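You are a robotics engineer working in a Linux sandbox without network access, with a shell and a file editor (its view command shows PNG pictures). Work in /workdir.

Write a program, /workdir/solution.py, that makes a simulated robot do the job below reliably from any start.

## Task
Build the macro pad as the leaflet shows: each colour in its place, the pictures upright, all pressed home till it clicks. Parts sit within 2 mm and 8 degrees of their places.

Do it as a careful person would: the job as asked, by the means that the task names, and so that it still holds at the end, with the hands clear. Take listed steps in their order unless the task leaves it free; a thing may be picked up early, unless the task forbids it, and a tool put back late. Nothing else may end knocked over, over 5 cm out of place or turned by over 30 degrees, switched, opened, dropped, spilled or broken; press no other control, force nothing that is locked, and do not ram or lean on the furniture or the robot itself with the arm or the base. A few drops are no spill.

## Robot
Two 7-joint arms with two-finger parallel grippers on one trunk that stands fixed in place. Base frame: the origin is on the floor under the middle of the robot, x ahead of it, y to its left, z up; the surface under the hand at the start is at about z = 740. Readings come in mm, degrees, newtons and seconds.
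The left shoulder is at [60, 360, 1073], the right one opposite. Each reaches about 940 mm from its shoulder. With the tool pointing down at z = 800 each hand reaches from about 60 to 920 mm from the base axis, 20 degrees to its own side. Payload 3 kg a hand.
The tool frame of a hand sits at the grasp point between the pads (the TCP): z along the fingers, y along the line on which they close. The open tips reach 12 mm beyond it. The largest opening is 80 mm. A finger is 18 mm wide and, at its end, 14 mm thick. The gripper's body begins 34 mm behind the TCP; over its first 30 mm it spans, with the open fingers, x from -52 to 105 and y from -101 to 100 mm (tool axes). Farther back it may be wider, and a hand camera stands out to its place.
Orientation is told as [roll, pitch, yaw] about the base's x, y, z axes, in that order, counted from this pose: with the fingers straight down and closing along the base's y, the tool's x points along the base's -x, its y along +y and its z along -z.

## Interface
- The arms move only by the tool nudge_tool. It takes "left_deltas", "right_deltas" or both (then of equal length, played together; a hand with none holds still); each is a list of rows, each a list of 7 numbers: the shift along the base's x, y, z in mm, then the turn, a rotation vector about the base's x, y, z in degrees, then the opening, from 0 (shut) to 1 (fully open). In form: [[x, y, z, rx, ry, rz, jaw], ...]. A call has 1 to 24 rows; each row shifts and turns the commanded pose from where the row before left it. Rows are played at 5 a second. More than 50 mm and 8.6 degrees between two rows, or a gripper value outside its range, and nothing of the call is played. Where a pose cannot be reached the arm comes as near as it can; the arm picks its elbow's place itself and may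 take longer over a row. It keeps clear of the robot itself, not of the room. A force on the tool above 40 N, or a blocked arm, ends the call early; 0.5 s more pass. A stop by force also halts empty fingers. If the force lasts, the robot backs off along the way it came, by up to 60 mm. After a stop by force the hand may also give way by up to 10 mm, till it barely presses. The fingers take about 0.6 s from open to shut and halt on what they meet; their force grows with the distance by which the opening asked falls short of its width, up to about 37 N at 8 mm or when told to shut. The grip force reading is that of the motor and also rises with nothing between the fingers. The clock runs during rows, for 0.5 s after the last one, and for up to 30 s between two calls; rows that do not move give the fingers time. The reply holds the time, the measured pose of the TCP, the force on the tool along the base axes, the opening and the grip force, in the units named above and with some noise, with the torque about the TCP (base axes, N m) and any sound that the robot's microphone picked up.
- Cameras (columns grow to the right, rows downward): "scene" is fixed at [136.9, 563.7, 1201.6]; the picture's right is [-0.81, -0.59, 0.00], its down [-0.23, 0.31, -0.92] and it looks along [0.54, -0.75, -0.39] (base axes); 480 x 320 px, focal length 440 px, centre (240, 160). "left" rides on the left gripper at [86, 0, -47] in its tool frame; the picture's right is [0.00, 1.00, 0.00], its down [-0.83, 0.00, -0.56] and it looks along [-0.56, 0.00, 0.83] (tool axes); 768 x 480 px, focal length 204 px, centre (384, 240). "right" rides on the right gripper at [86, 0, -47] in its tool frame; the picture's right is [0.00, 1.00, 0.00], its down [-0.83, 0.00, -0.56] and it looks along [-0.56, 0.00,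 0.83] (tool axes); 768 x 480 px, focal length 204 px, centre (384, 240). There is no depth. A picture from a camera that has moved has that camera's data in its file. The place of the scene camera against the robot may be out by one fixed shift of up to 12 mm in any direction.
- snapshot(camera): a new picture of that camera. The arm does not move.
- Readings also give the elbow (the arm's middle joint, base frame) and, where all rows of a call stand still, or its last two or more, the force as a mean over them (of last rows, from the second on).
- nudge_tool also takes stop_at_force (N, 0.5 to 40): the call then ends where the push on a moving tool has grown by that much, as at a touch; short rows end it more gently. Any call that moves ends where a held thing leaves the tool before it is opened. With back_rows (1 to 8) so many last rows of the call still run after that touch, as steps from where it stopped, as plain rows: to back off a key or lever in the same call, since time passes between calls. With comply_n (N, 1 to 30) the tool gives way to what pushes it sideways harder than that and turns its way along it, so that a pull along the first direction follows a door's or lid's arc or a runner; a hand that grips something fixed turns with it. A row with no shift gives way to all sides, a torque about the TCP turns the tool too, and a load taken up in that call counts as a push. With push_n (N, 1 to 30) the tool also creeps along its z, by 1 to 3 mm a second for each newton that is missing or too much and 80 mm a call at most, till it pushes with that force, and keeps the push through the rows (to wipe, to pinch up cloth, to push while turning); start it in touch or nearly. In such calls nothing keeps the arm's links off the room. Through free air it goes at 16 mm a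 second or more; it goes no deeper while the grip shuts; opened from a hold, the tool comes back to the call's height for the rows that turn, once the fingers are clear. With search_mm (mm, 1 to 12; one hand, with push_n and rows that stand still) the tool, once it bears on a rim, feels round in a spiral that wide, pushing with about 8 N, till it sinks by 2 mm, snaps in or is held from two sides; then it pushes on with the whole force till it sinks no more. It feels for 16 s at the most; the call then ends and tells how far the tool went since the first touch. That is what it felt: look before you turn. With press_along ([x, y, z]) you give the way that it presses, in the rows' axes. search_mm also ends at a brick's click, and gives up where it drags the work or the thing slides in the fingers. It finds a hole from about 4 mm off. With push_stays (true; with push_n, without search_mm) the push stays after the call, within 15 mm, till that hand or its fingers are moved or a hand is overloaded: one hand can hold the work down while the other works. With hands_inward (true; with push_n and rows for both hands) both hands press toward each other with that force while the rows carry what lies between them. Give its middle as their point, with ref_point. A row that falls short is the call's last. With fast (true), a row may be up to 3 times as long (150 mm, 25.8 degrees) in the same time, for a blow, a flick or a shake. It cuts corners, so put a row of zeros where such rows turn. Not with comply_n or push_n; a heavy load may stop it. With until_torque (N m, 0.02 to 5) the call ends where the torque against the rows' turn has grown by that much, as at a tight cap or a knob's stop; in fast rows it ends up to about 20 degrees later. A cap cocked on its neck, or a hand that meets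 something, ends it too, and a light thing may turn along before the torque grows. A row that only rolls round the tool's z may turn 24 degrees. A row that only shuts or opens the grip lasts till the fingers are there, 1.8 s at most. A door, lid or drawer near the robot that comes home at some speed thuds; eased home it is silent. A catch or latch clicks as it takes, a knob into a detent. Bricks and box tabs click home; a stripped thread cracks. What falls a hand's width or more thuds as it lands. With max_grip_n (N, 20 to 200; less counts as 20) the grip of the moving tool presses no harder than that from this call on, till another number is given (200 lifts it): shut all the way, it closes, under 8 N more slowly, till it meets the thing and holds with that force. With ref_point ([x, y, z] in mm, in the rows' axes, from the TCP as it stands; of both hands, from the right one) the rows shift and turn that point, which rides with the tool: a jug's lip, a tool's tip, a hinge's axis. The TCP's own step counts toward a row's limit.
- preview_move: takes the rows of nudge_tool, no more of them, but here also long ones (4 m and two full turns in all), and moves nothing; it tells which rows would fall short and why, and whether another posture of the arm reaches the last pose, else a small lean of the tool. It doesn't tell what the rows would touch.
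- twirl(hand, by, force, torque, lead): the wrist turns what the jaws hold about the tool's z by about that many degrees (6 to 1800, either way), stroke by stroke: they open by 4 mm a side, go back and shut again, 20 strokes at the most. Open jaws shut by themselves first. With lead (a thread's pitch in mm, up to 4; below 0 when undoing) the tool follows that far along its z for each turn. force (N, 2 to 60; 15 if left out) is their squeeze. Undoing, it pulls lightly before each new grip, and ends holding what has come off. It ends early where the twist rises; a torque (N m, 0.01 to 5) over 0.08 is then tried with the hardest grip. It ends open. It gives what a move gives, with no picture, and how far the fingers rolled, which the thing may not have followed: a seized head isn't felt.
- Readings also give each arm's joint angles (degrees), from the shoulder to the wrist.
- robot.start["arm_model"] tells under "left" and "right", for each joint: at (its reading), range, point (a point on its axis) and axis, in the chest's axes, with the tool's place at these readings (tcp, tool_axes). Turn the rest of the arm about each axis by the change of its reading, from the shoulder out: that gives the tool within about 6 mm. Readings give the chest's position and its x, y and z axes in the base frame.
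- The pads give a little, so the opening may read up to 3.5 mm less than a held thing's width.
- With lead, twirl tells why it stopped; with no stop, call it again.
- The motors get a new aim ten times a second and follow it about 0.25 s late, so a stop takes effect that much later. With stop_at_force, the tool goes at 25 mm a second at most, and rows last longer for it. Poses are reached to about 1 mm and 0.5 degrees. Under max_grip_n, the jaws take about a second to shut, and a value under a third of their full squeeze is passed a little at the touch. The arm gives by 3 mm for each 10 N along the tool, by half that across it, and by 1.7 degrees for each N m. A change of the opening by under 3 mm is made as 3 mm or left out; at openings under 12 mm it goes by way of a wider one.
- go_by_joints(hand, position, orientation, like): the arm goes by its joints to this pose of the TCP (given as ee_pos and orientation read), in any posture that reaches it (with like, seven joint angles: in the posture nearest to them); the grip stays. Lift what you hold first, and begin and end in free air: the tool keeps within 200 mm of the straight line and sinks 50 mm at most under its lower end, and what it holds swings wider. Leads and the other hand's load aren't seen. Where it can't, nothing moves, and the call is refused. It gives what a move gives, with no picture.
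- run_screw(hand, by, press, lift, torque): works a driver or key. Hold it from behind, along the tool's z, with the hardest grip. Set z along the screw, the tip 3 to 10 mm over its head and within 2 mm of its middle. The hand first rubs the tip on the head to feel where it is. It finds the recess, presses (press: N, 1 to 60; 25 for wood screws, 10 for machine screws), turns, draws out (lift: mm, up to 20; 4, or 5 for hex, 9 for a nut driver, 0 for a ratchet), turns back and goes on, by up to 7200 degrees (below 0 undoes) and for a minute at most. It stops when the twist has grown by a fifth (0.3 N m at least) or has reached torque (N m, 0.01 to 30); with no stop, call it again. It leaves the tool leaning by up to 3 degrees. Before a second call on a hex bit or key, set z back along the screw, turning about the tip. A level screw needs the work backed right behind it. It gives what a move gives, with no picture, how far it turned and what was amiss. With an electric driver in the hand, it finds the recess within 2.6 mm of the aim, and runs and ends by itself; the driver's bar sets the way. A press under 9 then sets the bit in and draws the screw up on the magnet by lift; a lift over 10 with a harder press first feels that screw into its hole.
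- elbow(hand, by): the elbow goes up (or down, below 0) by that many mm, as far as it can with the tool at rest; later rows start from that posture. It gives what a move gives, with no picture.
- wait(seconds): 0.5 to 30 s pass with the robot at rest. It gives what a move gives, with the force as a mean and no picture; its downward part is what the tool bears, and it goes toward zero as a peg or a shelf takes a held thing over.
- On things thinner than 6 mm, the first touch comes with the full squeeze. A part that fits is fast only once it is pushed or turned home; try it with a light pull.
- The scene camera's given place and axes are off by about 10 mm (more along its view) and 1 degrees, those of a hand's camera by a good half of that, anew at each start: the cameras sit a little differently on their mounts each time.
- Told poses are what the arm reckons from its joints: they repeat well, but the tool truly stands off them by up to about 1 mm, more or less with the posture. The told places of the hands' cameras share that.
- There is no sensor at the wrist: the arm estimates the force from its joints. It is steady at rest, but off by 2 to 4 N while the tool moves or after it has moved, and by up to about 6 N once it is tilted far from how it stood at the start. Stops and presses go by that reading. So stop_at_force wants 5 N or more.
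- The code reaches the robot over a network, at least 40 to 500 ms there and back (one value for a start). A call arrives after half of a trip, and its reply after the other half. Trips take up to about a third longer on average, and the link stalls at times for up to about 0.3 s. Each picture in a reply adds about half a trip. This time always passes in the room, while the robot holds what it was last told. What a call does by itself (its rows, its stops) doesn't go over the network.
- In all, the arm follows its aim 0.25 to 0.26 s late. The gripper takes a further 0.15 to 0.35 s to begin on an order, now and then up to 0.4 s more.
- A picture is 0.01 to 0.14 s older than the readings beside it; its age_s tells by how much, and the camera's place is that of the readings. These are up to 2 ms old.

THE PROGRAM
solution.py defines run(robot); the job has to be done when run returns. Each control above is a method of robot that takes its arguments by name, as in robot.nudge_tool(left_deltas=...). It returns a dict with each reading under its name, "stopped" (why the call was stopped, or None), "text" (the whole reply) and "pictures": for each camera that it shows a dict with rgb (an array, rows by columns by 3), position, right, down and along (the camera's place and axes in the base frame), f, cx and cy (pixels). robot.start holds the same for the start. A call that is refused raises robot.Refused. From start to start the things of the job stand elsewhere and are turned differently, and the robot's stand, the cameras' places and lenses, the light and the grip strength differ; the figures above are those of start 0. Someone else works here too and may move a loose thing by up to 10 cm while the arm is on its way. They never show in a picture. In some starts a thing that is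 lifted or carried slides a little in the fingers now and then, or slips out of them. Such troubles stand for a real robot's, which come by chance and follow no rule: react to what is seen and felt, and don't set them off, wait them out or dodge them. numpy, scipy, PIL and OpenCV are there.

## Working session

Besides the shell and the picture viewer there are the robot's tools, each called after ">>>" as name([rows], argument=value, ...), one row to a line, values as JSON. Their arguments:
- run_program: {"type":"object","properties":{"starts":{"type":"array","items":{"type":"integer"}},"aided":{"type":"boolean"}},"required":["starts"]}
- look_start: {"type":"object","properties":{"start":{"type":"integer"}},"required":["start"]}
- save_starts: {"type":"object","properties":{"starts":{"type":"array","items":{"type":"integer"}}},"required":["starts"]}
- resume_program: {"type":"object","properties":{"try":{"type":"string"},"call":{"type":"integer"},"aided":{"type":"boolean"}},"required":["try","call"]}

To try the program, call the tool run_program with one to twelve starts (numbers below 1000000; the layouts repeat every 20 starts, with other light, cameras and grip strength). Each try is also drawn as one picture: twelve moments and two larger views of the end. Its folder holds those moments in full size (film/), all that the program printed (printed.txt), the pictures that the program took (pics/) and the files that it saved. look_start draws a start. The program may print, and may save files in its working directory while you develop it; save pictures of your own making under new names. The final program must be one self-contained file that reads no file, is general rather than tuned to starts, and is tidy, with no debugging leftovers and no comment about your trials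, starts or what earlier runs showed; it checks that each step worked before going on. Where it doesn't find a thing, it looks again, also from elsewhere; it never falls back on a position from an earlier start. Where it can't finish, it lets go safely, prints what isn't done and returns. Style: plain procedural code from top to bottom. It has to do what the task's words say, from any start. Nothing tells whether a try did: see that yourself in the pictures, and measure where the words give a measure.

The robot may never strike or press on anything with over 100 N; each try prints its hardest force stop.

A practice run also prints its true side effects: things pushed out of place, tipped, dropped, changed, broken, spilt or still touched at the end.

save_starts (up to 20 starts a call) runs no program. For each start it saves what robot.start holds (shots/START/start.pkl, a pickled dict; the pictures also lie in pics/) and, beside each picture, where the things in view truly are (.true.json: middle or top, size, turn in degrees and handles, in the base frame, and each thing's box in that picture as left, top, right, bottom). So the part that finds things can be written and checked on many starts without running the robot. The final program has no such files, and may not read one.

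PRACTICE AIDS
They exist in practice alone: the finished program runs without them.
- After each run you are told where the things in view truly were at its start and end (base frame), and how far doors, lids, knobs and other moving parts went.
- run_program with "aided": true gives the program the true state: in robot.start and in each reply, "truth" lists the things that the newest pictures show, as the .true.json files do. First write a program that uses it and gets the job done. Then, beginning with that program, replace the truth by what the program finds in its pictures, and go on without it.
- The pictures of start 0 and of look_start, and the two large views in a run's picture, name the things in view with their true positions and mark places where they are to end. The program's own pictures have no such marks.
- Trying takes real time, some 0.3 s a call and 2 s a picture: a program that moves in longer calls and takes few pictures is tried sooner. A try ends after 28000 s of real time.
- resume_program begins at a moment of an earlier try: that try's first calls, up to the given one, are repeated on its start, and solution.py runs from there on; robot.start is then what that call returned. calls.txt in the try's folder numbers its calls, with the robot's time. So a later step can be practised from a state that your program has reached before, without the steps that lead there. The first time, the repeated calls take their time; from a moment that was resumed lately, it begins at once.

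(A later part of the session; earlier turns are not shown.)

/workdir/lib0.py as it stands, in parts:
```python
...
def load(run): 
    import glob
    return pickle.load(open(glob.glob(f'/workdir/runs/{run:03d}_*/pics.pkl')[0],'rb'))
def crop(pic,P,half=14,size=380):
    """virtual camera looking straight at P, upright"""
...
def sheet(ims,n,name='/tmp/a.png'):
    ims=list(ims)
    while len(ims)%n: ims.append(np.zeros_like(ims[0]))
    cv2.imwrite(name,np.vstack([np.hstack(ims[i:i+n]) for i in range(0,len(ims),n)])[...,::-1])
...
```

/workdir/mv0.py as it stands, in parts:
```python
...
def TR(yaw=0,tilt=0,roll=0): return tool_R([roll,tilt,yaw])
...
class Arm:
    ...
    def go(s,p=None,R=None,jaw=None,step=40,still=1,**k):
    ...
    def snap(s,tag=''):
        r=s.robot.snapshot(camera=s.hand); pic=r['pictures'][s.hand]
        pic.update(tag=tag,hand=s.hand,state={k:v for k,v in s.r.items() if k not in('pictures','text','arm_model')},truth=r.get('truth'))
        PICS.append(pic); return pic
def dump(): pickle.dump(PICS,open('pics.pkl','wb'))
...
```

```bash
cd /workdir; python3 - <<'E'
from lib0 import *
P=[p for p in load(9) if p['tag']=='cap']
ims=[(255*(crop(p,(564,-135,757),20,480)/255.)**.6).astype(np.uint8) for p in P]
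Q=load(5)
ims+=[crop(Q[i],c,20,480) for i,c in((17,(584,-202,753)),(18,(584,-202,753)),(15,(538,4,751)),(23,(584,-202,753)),(1,(642,72,753)),(17,(565,-127,753)))]
sheet(ims,4)
E
```

```text
(no output)
```

View /tmp/a.png

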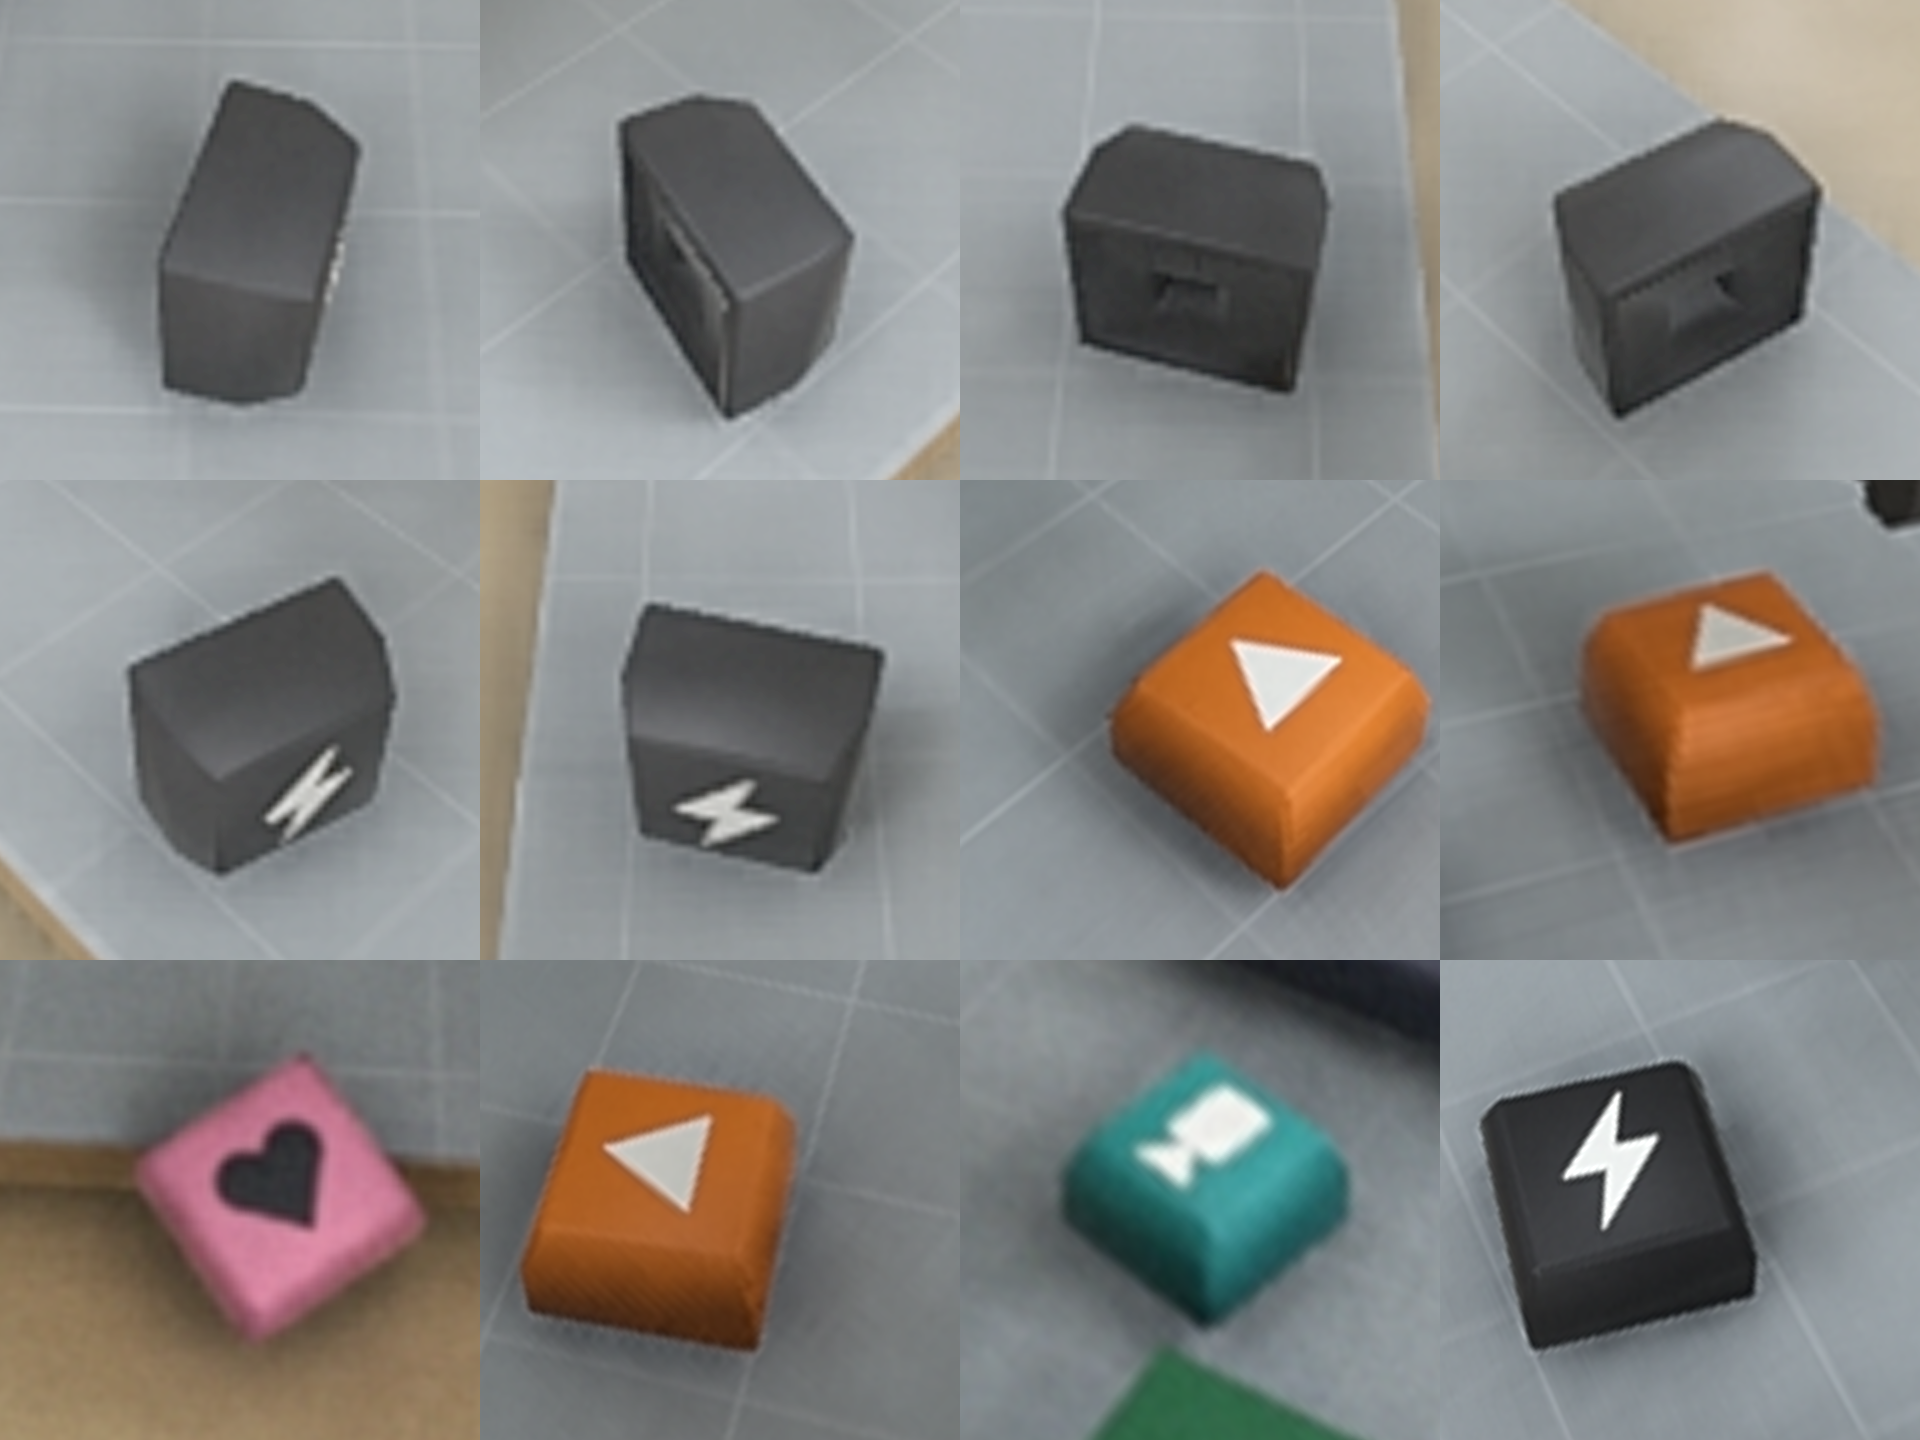

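```bash
cd /workdir; df -h . | tail -1; cat > solution.py <<'E'
import sys,pickle,time,os
sys.path.insert(0,'/workdir')
import numpy as np
from mv0 import *
def run(robot):
    A=Arm(robot,'right'); L=Arm(robot,'left')
    L.go([550,150,1000],TR(-90,-56),still=2)
    A.go([550,-150,900],TR(0),jaw=20,still=2); L.snap('side')
    A.go([550,-150,800],TR(0),jaw=20,still=2); L.snap('side')
    A.go([550,-150,900],TR(90),jaw=20,still=2); L.snap('side')
    A.go([550,-150,900],TR(-90),jaw=20,still=2); L.snap('side')
    A.go([550,-80,950],TR(0),jaw=20,still=2); L.snap('side')
    L.go([400,450,1000],TR(0))
    for p,R in [([600,-100,850],TR(0,40)),([600,-100,850],TR(-90,0)),([600,-100,850],TR(-90,50)),([600,-100,850],TR(-90,0)),([600,-100,850],TR(-179,0)),([600,-100,850],TR(-179,50)),([600,-100,850],TR(-179,0)),([600,-100,850],TR(-90,0)),([600,-100,850],TR(0,0)),([600,-100,850],TR(90,0)),([600,-100,850],TR(90,50)),([600,-100,850],TR(90,0)),([600,-100,850],TR(170,0)),([600,-100,850],TR(90,0)),([600,-100,850],TR(0,0))]:
        A.go(p,R); print(A.r['right_orientation'],A.r['right_joint angles'],A.r['right_elbow'],A.r["right joints allow a turn about the tool's z of"])
    r=robot.preview_move(right_deltas=[[100,0,0,0,0,0,1],[200,0,0,0,0,0,1]]); print(r)
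    r=robot.preview_move(right_deltas=[[100,0,0,0,0,0,1],[0,0,0,0,0,200,1]]); print(r)
    r=robot.preview_move(right_deltas=[[100,0,0,0,0,0,1]]); print(r)
    dump()
E
```

```text
/dev/vda        252G  1.6G   80G   2% /
```

>>> run_program(starts=[0], aided=true)

```text
start 0: the program ran to its end; ended at 65 s after 31 calls; force stops 0; side effects: none; picture: runs/010_start0/film.png
truly, at the start (base frame, mm): circuit board middle [603.0, 165.0, 775.0], turned -90.0 degrees; switch plate middle [701.0, 165.0, 761.0], turned -90.0 degrees; volume knob middle [742.0, -139.0, 756.0], turned -19.0 degrees; red switch middle [563.0, -165.0, 757.0], turned 165.0 degrees; orange play keycap middle [584.0, -202.0, 753.0], turned 4.0 degrees; yellow switch middle [800.0, -29.0, 749.0], turned -85.0 degrees; teal camera keycap middle [642.0, 72.0, 753.0], turned 77.0 degrees; blue switch middle [673.0, -130.0, 757.0], turned -170.0 degrees; white bell keycap middle [797.0, -269.0, 745.0], turned 103.0 degrees; green switch middle [651.0, -168.0, 756.0], turned -110.0 degrees; red microphone keycap middle [617.0, -292.0, 753.0], turned 161.0 degrees; white switch middle [527.0, -301.0, 748.0], turned -85.0 degrees; pink heart keycap middle [538.0, 4.0, 751.0], turned -56.0 degrees; purple switch middle [782.0, -142.0, 749.0], turned -37.0 degrees; black flash keycap middle [565.0, -127.0, 753.0], turned -10.0 degrees; macro pad base middle [630.0, -30.0, 760.0], turned -90.0 degrees
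truly, at the end (base frame, mm): circuit board middle [603.0, 165.0, 775.0], turned -90.0 degrees; switch plate middle [701.0, 165.0, 761.0], turned -90.0 degrees; volume knob middle [742.0, -139.0, 756.0], turned -19.0 degrees; red switch middle [563.0, -165.0, 757.0], turned 165.0 degrees; orange play keycap middle [584.0, -202.0, 753.0], turned 4.0 degrees; yellow switch middle [800.0, -29.0, 749.0], turned -85.0 degrees; teal camera keycap middle [642.0, 72.0, 753.0], turned 77.0 degrees; blue switch middle [673.0, -130.0, 757.0], turned -170.0 degrees; white bell keycap middle [797.0, -269.0, 745.0], turned 103.0 degrees; green switch middle [651.0, -168.0, 756.0], turned -110.0 degrees; red microphone keycap middle [617.0, -292.0, 753.0], turned 161.0 degrees; white switch middle [527.0, -301.0, 748.0], turned -85.0 degrees; pink heart keycap middle [538.0, 4.0, 751.0], turned -56.0 degrees; purple switch middle [782.0, -142.0, 749.0], turned -37.0 degrees; black flash keycap middle [565.0, -127.0, 753.0], turned -10.0 degrees; macro pad base middle [630.0, -30.0, 760.0], turned -90.0 degrees
aw': -90.0, 'tilt': 0, 'foot_top_z': [748.0, 773.0]}], 'pictures': {}}
{'stopped': None, 'text': 'every row is in reach', 'every row is in reach': '', 'truth': [{'name': 'circuit board', 'centre': [603.0, 165.0, 775.0], 'size': [140.0, 58.0, 26.0], 'yaw': -90.0, 'tilt': 0, 'foot_top_z': [762.0, 788.0]}, {'name': 'switch plate', 'centre': [701.0, 165.0, 761.0], 'size': [140.0, 58.0, 5.0], 'yaw': -90.0, 'tilt': 0, 'foot_top_z': [759.0, 763.0]}, {'name': 'volume knob', 'centre': [742.0, -139.0, 756.0], 'size': [23.0, 23.0, 17.0], 'yaw': -19.0, 'tilt': 0, 'foot_top_z': [748.0, 765.0]}, {'name': 'red switch', 'centre': [563.0, -165.0, 757.0], 'size': [16.0, 16.0, 18.0], 'yaw': 165.0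, 'tilt': 0, 'foot_top_z': [748.0, 766.0]}, {'name': 'orange play keycap', 'centre': [584.0, -202.0, 753.0], 'size': [18.0, 18.0, 11.0], 'yaw': 4.0, 'tilt': 0, 'foot_top_z': [748.0, 759.0]}, {'name': 'yellow switch', 'centre': [800.0, -29.0, 749.0], 'size': [16.0, 16.0, 18.0], 'yaw': -85.0, 'tilt': 0, 'foot_top_z': [740.0, 758.0]}, {'name': 'teal camera keycap', 'centre': [642.0, 72.0, 753.0], 'size': [18.0, 18.0, 11.0], 'yaw': 77.0, 'tilt': 0, 'foot_top_z': [748.0, 759.0]}, {'name': 'blue switch', 'centre': [673.0, -130.0, 757.0], 'size': [16.0, 16.0, 18.0], 'yaw': -170.0, 'tilt': 0, 'foot_top_z': [748.0, 766.0]}, {'name': 'white bell keycap', 'centre': [797.0, -269.0, 745.0], 'size': [18.0, 18.0, 11.0], 'yaw': 103.0, 'tilt': 0, 'foot_top_z': [740.0, 751.0]}, {'name': 'green switch', 'centre': [651.0, -168.0, 756.0], 'size': [16.0, 16.0, 18.0], 'yaw': -110.0, 'tilt': 98, 'foot_top_z': [747.0, 765.0]}, {'name': 'red microphone keycap', 'centre': [617.0, -292.0, 753.0], 'size': [18.0, 18.0, 11.0], 'yaw': 161.0, 'tilt': 0, 'foot_top_z': [748.0, 759.0]}, {'name': 'white switch', 'centre': [527.0, -301.0, 748.0], 'size': [16.0, 16.0, 18.0], 'yaw': -85.0, 'tilt': 140, 'foot_top_z': [736.0, 760.0]}, {'name': 'pink heart keycap', 'centre': [538.0, 4.0, 751.0], 'size': [18.0, 18.0, 11.0], 'yaw': -56.0, 'tilt': 27, 'foot_top_z': [740.0, 761.0]}, {'name': 'purple switch', 'centre': [782.0, -142.0, 749.0], 'size': [16.0, 16.0, 18.0], 'yaw': -37.0, 'tilt': 0, 'foot_top_z': [740.0, 758.0]}, {'name': 'black flash keycap', 'centre': [565.0, -127.0, 753.0], 'size': [18.0, 18.0, 11.0], 'yaw': -10.0, 'tilt': 0, 'foot_top_z': [748.0, 759.0]}, {'name': 'macro pad base', 'centre': [630.0, -30.0, 760.0], 'size': [152.0, 70.0, 25.0], 'yaw': -90.0, 'tilt': 0, 'foot_top_z': [748.0, 773.0]}], 'pictures':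 {}}
```

```bash
cd /workdir; ls; cut -c1-400 runs/010_start0/printed.txt | head -60; cat lib0.py; cat mv0.py
```

```text
__pycache__
cal0.py
crop.py
lib0.py
mv0.py
pics
runs
shots
show_truth.py
solution.py
start0
[-0.1, 40.1, -0.1] [8.9, 50.2, 16.9, 77.0, 2.5, 91.4, 23.6] [346.2, -290.9, 1214.8] [110.0, -260.0]
[0.0, 0.3, -90.0] [30.1, 27.0, -4.5, 116.6, 3.8, 36.4, 113.0] [251.0, -256.9, 1316.9] [40.0, -360.0]
[-0.2, 49.7, -90.3] [-12.6, 32.6, 31.6, 120.1, 63.1, 36.0, 49.0] [293.1, -368.0, 1302.0] [70.0, -340.0]
[-0.1, 0.1, -90.2] [29.4, 26.9, -3.8, 116.6, 3.1, 36.6, 113.8] [251.1, -258.1, 1317.0] [40.0, -360.0]
[0.0, -0.2, -135.8] [92.9, 87.6, -86.8, 110.1, 88.7, 86.3, 118.8] [126.0, -40.0, 1081.1] [0.0, -330.0]
[39.3, 33.9, -123.2] [107.7, 82.2, -68.4, 123.0, 129.0, 22.1, 94.6] [35.9, -35.1, 1086.0] [80.0, -310.0]
[-0.1, -0.1, -136.0] [92.9, 85.6, -85.7, 110.3, 87.3, 84.5, 118.9] [126.0, -40.9, 1091.0] [0.0, -330.0]
[-0.1, 0.2, -46.8] [92.1, 79.3, -82.1, 110.3, 82.6, 79.2, 30.1] [130.2, -44.9, 1120.1] [80.0, -240.0]
[0.0, -0.1, 43.3] [91.8, 75.7, -79.9, 110.7, 79.9, 75.7, -59.7] [131.1, -48.1, 1137.1] [170.0, -150.0]
[0.0, -0.1, 133.3] [90.8, 71.6, -77.4, 110.6, 76.5, 72.4, -149.0] [135.9, -53.0, 1155.8] [260.0, -60.0]
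[39.1, 34.0, 145.8] [89.7, 83.5, -74.9, 90.2, 32.5, 81.1, -120.9] [141.0, -43.8, 1088.0] [240.0, -120.0]
[-0.2, -0.1, 133.2] [86.5, 57.8, -68.0, 111.8, 64.5, 60.5, -145.4] [154.0, -81.9, 1215.1] [260.0, -140.0]
[0.2, -0.1, -146.7] [63.8, 34.5, -39.2, 114.9, 32.1, 41.9, -208.5] [209.1, -175.0, 1296.9] [340.0, -60.0]
[-0.1, -0.2, 133.1] [71.9, 39.4, -48.4, 114.1, 41.9, 45.7, -134.3] [194.1, -147.9, 1283.0] [260.0, -140.0]
[0.0, -0.2, 43.0] [81.8, 49.5, -60.8, 112.7, 55.8, 53.5, -51.4] [169.1, -106.9, 1248.1] [170.0, -230.0]
{'stopped': None, 'text': 'right hand would fall short: row 2 (row 2: the arm is stretched; short by 77.0 mm and 0.0 degrees; no clear posture reaches the last pose from here)', 'right hand would fall short': 'row 2 (row 2: the arm is stretched; short by 77.0 mm and 0.0 degrees; no clear posture reaches the last pose from here)', 'truth': [{'name': 'circuit board', 'centre': [603.0, 165.0, 775.0],
{'stopped': None, 'text': 'every row is in reach', 'every row is in reach': '', 'truth': [{'name': 'circuit board', 'centre': [603.0, 165.0, 775.0], 'size': [140.0, 58.0, 26.0], 'yaw': -90.0, 'tilt': 0, 'foot_top_z': [762.0, 788.0]}, {'name': 'switch plate', 'centre': [701.0, 165.0, 761.0], 'size': [140.0, 58.0, 5.0], 'yaw': -90.0, 'tilt': 0, 'foot_top_z': [759.0, 763.0]}, {'name': 'volume knob', 
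{'stopped': None, 'text': 'every row is in reach', 'every row is in reach': '', 'truth': [{'name': 'circuit board', 'centre': [603.0, 165.0, 775.0], 'size': [140.0, 58.0, 26.0], 'yaw': -90.0, 'tilt': 0, 'foot_top_z': [762.0, 788.0]}, {'name': 'switch plate', 'centre': [701.0, 165.0, 761.0], 'size': [140.0, 58.0, 5.0], 'yaw': -90.0, 'tilt': 0, 'foot_top_z': [759.0, 763.0]}, {'name': 'volume knob', 
import numpy as np, json, pickle
from scipy.spatial.transform import Rotation as Rot
R0=np.diag([-1.,1,-1])
def tool_R(rpy): return Rot.from_euler('xyz',rpy,degrees=True).as_matrix()@R0
def ray(pic,u,v):
    d=np.array(pic['along'])+np.array(pic['right'])*(u-pic['cx'])/pic['f']+np.array(pic['down'])*(v-pic['cy'])/pic['f']
    return np.array(pic['position']),d
def on_z(pic,u,v,z):
    o,d=ray(pic,u,v); return o+d*(z-o[2])/d[2]
def proj(pic,P):
    q=np.array(P,float)-np.array(pic['position']); z=q@np.array(pic['along'])
    return np.stack([pic['cx']+pic['f']*(q@np.array(pic['right']))/z,pic['cy']+pic['f']*(q@np.array(pic['down']))/z],-1)
def tri(obs):
    A=np.zeros((3,3));b=np.zeros(3)
    for pic,u,v in obs:
        o,d=ray(pic,u,v); d=d/np.linalg.norm(d); M=np.eye(3)-np.outer(d,d); A+=M;b+=M@o
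    return np.linalg.solve(A,b)
import cv2
def load(run): 
    import glob
    return pickle.load(open(glob.glob(f'/workdir/runs/{run:03d}_*/pics.pkl')[0],'rb'))
def crop(pic,P,half=14,size=380):
    """virtual camera looking straight at P, upright"""
    o=np.array(pic['position']); a=np.array(P,float)-o; D=np.linalg.norm(a); a/=D
    r=np.cross(a,[0,0,1]) if abs(a[2])<.97 else -np.array(pic['right'])
    r=r-a*(r@a); r/=np.linalg.norm(r); d=np.cross(a,r)
    g=(np.arange(size)-size/2+.5)*2*half/size
    Q=np.array(P,float)+g[None,:,None]*r+g[:,None,None]*d
    uv=(proj(pic,Q)-.5).astype(np.float32)
    return cv2.remap(pic['rgb'],uv[...,0],uv[...,1],cv2.INTER_CUBIC)
def sheet(ims,n,name='/tmp/a.png'):
    ims=list(ims)
    while len(ims)%n: ims.append(np.zeros_like(ims[0]))
    cv2.imwrite(name,np.vstack([np.hstack(ims[i:i+n]) for i in range(0,len(ims),n)])[...,::-1])
def ortho(pic,c,z,hx,hy,s=6):
    """top view: right=-y, down=-x"""
    ys=c[1]+hy-(np.arange(int(2*hy*s))+.5)/s; xs=c[0]+hx-(np.arange(int(2*hx*s))+.5)/s
    Q=np.stack(np.broadcast_arrays(xs[:,None],ys[None,:],z),-1)
    uv=(proj(pic,Q)-.5).astype(np.float32)
    return cv2.remap(pic['rgb'],uv[...,0],uv[...,1],cv2.INTER_CUBIC)
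import numpy as np, pickle
from scipy.spatial.transform import Rotation as Rot
R0=np.diag([-1.,1,-1])
def tool_R(rpy): return Rot.from_euler('xyz',rpy,degrees=True).as_matrix()@R0
def TR(yaw=0,tilt=0,roll=0): return tool_R([roll,tilt,yaw])
PICS=[]
class Arm:
    last=None
    def __init__(s,robot,hand):
        s.robot=robot;s.hand=hand;Arm.last=robot.start;s.jaw=min(1,max(0,robot.start[hand+'_gripper_width']/80))
        s.p,s.R=s.pose()
    @property
    def r(s): return Arm.last
    def pose(s): return np.array(s.r[s.hand+'_ee_pos']),tool_R(s.r[s.hand+'_orientation'])
    def state(s):
        r=s.r;h=s.hand
        extra=[l for l in r['text'].split('\n') if not l.startswith(('time','left_','right_','chest','left joints','right joints','stops so far'))]
        return f"t={r['time']} p={r[h+'_ee_pos']} o={r[h+'_orientation']} F={r[h+'_contact_force']} w={r[h+'_gripper_width']} g={r[h+'_finger_force']} {'STOP ' if r['stopped'] else ''}{[e[:170] for e in extra] or ''}"
    def rows(s,rows,**k):
        Arm.last=s.robot.nudge_tool(**{s.hand+'_deltas':[[float(x) for x in r] for r in rows]},**k)
        for r in rows:
            s.p=s.p+r[:3]; s.R=Rot.from_rotvec(r[3:6],degrees=True).as_matrix()@s.R
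        p,R=s.pose()
        if s.r['stopped'] or k.get('push_n') or np.linalg.norm(p-s.p)>4:
            s.p,s.R=p,R
        return s.r
    def go(s,p=None,R=None,jaw=None,step=40,still=1,**k):
        p0,Ra=s.p,s.R
        if p is None: p=p0
        if R is None: R=Ra
        if jaw is not None: s.jaw=jaw/80
        d=np.array(p)-p0; w=Rot.from_matrix(R@Ra.T).as_rotvec(degrees=True)
        n=max(1,int(np.ceil(max(np.linalg.norm(d)/step,np.linalg.norm(w)/8))))
        rows=[[*(d/n),*(w/n),s.jaw]]*n+[[0]*6+[s.jaw]]*still
        while rows:
            s.rows(rows[:24],**k); rows=rows[24:]
            if s.r['stopped']: print('stopped',s.state());break
        if np.linalg.norm(s.pose()[0]-p)>3 and not s.r['stopped']: print('short',s.state())
        return s.r
    def snap(s,tag=''):
        r=s.robot.snapshot(camera=s.hand); pic=r['pictures'][s.hand]
        pic.update(tag=tag,hand=s.hand,state={k:v for k,v in s.r.items() if k not in('pictures','text','arm_model')},truth=r.get('truth'))
        PICS.append(pic); return pic
def dump(): pickle.dump(PICS,open('pics.pkl','wb'))
def settle(A,p,n=3):
    p=np.array(p,float)
    for i in range(n):
        e=p-A.pose()[0]
        if np.linalg.norm(e)<.35: break
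        A.go(A.p+e,still=2)
def truth(A,name):
    for t in A.r.get('truth') or []:
        if t['name']==name: return t
def tr(pic,name):
    for t in pic['truth']:
        if t['name']==name: return {k:t[k] for k in('centre','yaw','tilt','foot_top_z')}
```

```bash
cd /workdir; cat solution.py; cat cal0.py; cat show_truth.py; cat shots/0/pics/*left*.true.json | head -60
```

```text
import sys,pickle,time,os
sys.path.insert(0,'/workdir')
import numpy as np
from mv0 import *
def run(robot):
    A=Arm(robot,'right'); L=Arm(robot,'left')
    L.go([550,150,1000],TR(-90,-56),still=2)
    A.go([550,-150,900],TR(0),jaw=20,still=2); L.snap('side')
    A.go([550,-150,800],TR(0),jaw=20,still=2); L.snap('side')
    A.go([550,-150,900],TR(90),jaw=20,still=2); L.snap('side')
    A.go([550,-150,900],TR(-90),jaw=20,still=2); L.snap('side')
    A.go([550,-80,950],TR(0),jaw=20,still=2); L.snap('side')
    L.go([400,450,1000],TR(0))
    for p,R in [([600,-100,850],TR(0,40)),([600,-100,850],TR(-90,0)),([600,-100,850],TR(-90,50)),([600,-100,850],TR(-90,0)),([600,-100,850],TR(-179,0)),([600,-100,850],TR(-179,50)),([600,-100,850],TR(-179,0)),([600,-100,850],TR(-90,0)),([600,-100,850],TR(0,0)),([600,-100,850],TR(90,0)),([600,-100,850],TR(90,50)),([600,-100,850],TR(90,0)),([600,-100,850],TR(170,0)),([600,-100,850],TR(90,0)),([600,-100,850],TR(0,0))]:
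        A.go(p,R); print(A.r['right_orientation'],A.r['right_joint angles'],A.r['right_elbow'],A.r["right joints allow a turn about the tool's z of"])
    r=robot.preview_move(right_deltas=[[100,0,0,0,0,0,1],[200,0,0,0,0,0,1]]); print(r)
    r=robot.preview_move(right_deltas=[[100,0,0,0,0,0,1],[0,0,0,0,0,200,1]]); print(r)
    r=robot.preview_move(right_deltas=[[100,0,0,0,0,0,1]]); print(r)
    dump()
from lib0 import *
from scipy.optimize import least_squares
P=[p for p in load(5) if p['tag']=='board'][:10]
keys=[(x,y) for x in(-46,-16,14) for y in (15,-15)]
pts=np.array([(x+dx,y+dy) for x,y in keys for dx,dy in((-3.81,2.54),(2.54,5.08))])
def W(q,z=763.6): return np.stack([603+q[...,1],165-q[...,0],np.full(q.shape[:-1],z)],-1)
obs=[]
for i,p in enumerate(P):
    s=6; im=ortho(p,(603,165),763.6,45,85,s).astype(np.float32)
    g=im[...,0]-im[...,2]; g=cv2.GaussianBlur(g,(0,0),1)
    # coarse offset
    t=np.zeros((int(70*s),int(150*s)),np.float32)
    for x,y in pts: cv2.circle(t,(int((x+75)*s),int((35-y)*s)),int(1.4*s),1,-1)
    r=cv2.matchTemplate(np.clip(g-20,0,None),t,cv2.TM_CCOEFF_NORMED); _,sc,_,(u,v)=cv2.minMaxLoc(r)
    off=np.array([u/s-10,10-v/s]); o=[]
    for k,q in enumerate(pts):
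        c=q+off
        for it in range(5):
            U,V=np.meshgrid((np.arange(g.shape[1])+.5)/s-85,45-(np.arange(g.shape[0])+.5)/s)
            m=np.hypot(U-c[0],V-c[1])<2.1
            w=np.clip(g[m]-0.4*g[m].max(),0,None); c=np.array([(U[m]*w).sum(),(V[m]*w).sum()])/w.sum()
        obs.append((i,k,*proj(p,W(c))))
    print(i,sc,off,p['state']['left_ee_pos'])
obs=np.array(obs); I=obs[:,0].astype(int);K=obs[:,1].astype(int)
C=np.array([p['position'] for p in P]); A=np.array([np.stack([p['right'],p['down'],p['along']],1) for p in P])
def res(x,free):
    dc=x[:3];dR=Rot.from_rotvec(x[3:6],degrees=True).as_matrix()
    Q=(W(pts)-[603,165,763.6])@Rot.from_rotvec(x[9:12],degrees=True).as_matrix().T+[603,165,763.6]+x[6:9]
    e=x[16:].reshape(-1,6)
    q=np.einsum('nij,ni->nj',A[I],Q[K]-C[I]-e[I,:3])-dc
    q=Rot.from_rotvec(e[I,3:],degrees=True).apply(q)@dR
    n=q[:,:2]/q[:,2:]; n=n*(1+x[13]*(n**2).sum(1,keepdims=True))
    r=(n*(203.7+x[12])+[384,240]+x[14:16]-obs[:,2:]).ravel()
    return np.r_[r/0.1,e[:,:3].ravel()/free[0],e[:,3:].ravel()/free[1],x[12:16]/free[2]]
np.set_printoptions(precision=3,suppress=True,linewidth=150)
for free in [(1e-3,1e-3,1e-4),(.5,1e-3,1e-4),(.5,.1,1e-4),(.5,.1,10)]:
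    s=least_squares(res,np.zeros(16+6*len(P)),args=(free,),x_scale='jac')
    print(free,'rms px',np.sqrt(np.mean(s.fun[:2*len(obs)]**2))*.1,s.x[:16]); 
    if free[0]>.1: print(s.x[16:].reshape(-1,6))
for p in P[:5]:
    R=tool_R(p['state']['left_orientation']); print(R.T@(p['position']-np.array(p['state']['left_ee_pos'])),R.T@p['along'],R.T@p['right'])
print('--- from ee_pos')
a=np.array([-0.5623,0,0.8269]);a/=np.linalg.norm(a); rr=np.array([0,1.,0]); CT=np.stack([rr,np.cross(a,rr),a],1)
for p,Ai in zip(P,A):
    R=Ai@CT.T; print(p['position']-np.array(p['state']['left_ee_pos'])-R@[86,0,-47], Rot.from_matrix(R@tool_R(p['state']['left_orientation']).T).as_rotvec(degrees=True), p['age_s'])
C=np.array([np.array(p['state']['left_ee_pos'])+Ai@CT.T@[86,0,-47] for p,Ai in zip(P,A)])
for free in [(1e-3,1e-3,1e-4),(.5,1e-3,1e-4)]:
    s=least_squares(res,np.zeros(16+6*len(P)),args=(free,),x_scale='jac')
    print(free,'rms px',np.sqrt(np.mean(s.fun[:2*len(obs)]**2))*.1,s.x[:16]); 
    if free[0]>.1: print(s.x[16:].reshape(-1,6))
for p in load(5)[10:]:
    h=p['hand'];Ai=np.stack([p['right'],p['down'],p['along']],1);R=Ai@CT.T; print(h,p['state'][h+'_ee_pos'],p['position']-np.array(p['state'][h+'_ee_pos'])-R@[86,0,-47])
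for st in range(20):
    d=pickle.load(open(f'shots/{st}/start.pkl','rb'))
    print(st,[np.array(d['pictures'][h]['position'])-d[h+'_ee_pos']-tool_R(d[h+'_orientation'])@[86,0,-47] for h in('left','right')], [np.array(d['arm_model'][h]['tcp'])+[0,0,1073]-d[h+'_ee_pos'] for h in('left','right')])
import json,glob,sys
for s in range(20):
    d={}
    for f in glob.glob(f'shots/{s}/pics/*.true.json'):
        for t in json.load(open(f))['things']: d[t['name']]=t
    print('== start',s,len(d))
    for n,t in sorted(d.items(), key=lambda kv: kv[0].split()[-1]+kv[0]):
        print('  %-28s'%n,[int(v) for v in t['centre']],t['size'],t['yaw'],t['tilt'],t['foot_top_z'], {k:v for k,v in t.items() if k not in('name','centre','size','yaw','tilt','foot_top_z','box')} or '')
{"time_s": 0.0, "things": [{"name": "circuit board", "centre": [603.0, 165.0, 775.0], "size": [140.0, 58.0, 26.0], "yaw": -90.0, "tilt": 0, "foot_top_z": [762.0, 788.0], "box": [300, 187, 380, 217]}, {"name": "switch plate", "centre": [701.0, 165.0, 761.0], "size": [140.0, 58.0, 5.0], "yaw": -90.0, "tilt": 0, "foot_top_z": [759.0, 763.0], "box": [312, 233, 381, 256]}, {"name": "volume knob", "centre": [742.0, -139.0, 756.0], "size": [23.0, 23.0, 17.0], "yaw": -19.0, "tilt": 0, "foot_top_z": [748.0, 765.0], "box": [210, 252, 225, 264]}, {"name": "red switch", "centre": [563.0, -165.0, 757.0], "size": [16.0, 16.0, 18.0], "yaw": 165.0, "tilt": 0, "foot_top_z": [748.0, 766.0], "box": [148, 176, 164, 186]}, {"name": "orange play keycap", "centre": [584.0, -202.0, 753.0], "size": [18.0, 18.0, 11.0], "yaw": 4.0, "tilt": 0, "foot_top_z": [748.0, 759.0], "box": [137, 186, 156, 197]}, {"name": "yellow switch", "centre": [800.0, -29.0, 749.0], "size": [16.0, 16.0, 18.0], "yaw": -85.0, "tilt": 0, "foot_top_z": [740.0, 758.0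], "box": [270, 271, 279, 278]}, {"name": "teal camera keycap", "centre": [642.0, 72.0, 753.0], "size": [18.0, 18.0, 11.0], "yaw": 77.0, "tilt": 0, "foot_top_z": [748.0, 759.0], "box": [294, 213, 304, 224]}, {"name": "blue switch", "centre": [673.0, -130.0, 757.0], "size": [16.0, 16.0, 18.0], "yaw": -170.0, "tilt": 0, "foot_top_z": [748.0, 766.0], "box": [200, 229, 212, 237]}, {"name": "white bell keycap", "centre": [797.0, -269.0, 745.0], "size": [18.0, 18.0, 11.0], "yaw": 103.0, "tilt": 0, "foot_top_z": [740.0, 751.0], "box": [173, 268, 187, 276]}, {"name": "green switch", "centre": [651.0, -168.0, 756.0], "size": [16.0, 16.0, 18.0], "yaw": -110.0, "tilt": 98, "foot_top_z": [747.0, 765.0], "box": [175, 219, 190, 228]}, {"name": "red microphone keycap", "centre": [617.0, -292.0, 753.0], "size": [18.0, 18.0, 11.0], "yaw": 161.0, "tilt": 0, "foot_top_z": [748.0, 759.0], "box": [104, 201, 122, 213]}, {"name": "white switch", "centre": [527.0, -301.0, 748.0], "size": [16.0, 16.0, 18.0], "yaw": -85.0, "tilt": 140, "foot_top_z": [736.0, 760.0], "box": [60, 154, 82, 165]}, {"name": "pink heart keycap", "centre": [538.0, 4.0, 751.0], "size": [18.0, 18.0, 11.0], "yaw": -56.0, "tilt": 27, "foot_top_z": [740.0, 761.0], "box": [238, 158, 255, 173]}, {"name": "purple switch", "centre": [782.0, -142.0, 749.0], "size": [16.0, 16.0, 18.0], "yaw": -37.0, "tilt": 0, "foot_top_z": [740.0, 758.0], "box": [221, 265, 231, 273]}, {"name": "black flash keycap", "centre": [565.0, -127.0, 753.0], "size": [18.0, 18.0, 11.0], "yaw": -10.0, "tilt": 0, "foot_top_z": [748.0, 759.0], "box": [171, 175, 188, 187]}, {"name": "macro pad base", "centre": [630.0, -30.0, 760.0], "size": [152.0, 70.0, 25.0], "yaw": -90.0, "tilt": 0, "foot_top_z": [748.0, 773.0], "box": [198, 196, 289, 230]}]}
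```

```bash
cd /workdir; python3 -c "
from lib0 import *
P=load(10)
ims=[cv2.resize(p['rgb'][60:420,180:600],None,fx=1.6,fy=1.6,interpolation=cv2.INTER_CUBIC) for p in P]
sheet(ims,3)
for p in P: print(p['position'],p['along'],p['state']['right_ee_pos'],p['state']['right_orientation'])
"
```

```text
[548.5 236.7 954.7] [-0.001  -1.      0.0048] [549.6, -150.2, 899.9] [0.1, -0.1, -0.1]
[548.5 236.8 954.6] [-0.001  -1.      0.0048] [550.1, -150.6, 800.2] [0.1, -0.1, -0.1]
[548.5 236.7 954.6] [-0.001  -1.      0.0048] [549.7, -150.0, 899.8] [0.0, 0.1, 90.1]
[548.5 236.8 954.6] [-0.001  -1.      0.0048] [549.6, -149.8, 899.5] [0.2, 0.0, -90.0]
[548.5 236.8 954.6] [-0.001  -1.      0.0048] [549.4, -80.7, 950.3] [0.0, -0.2, -0.1]
```

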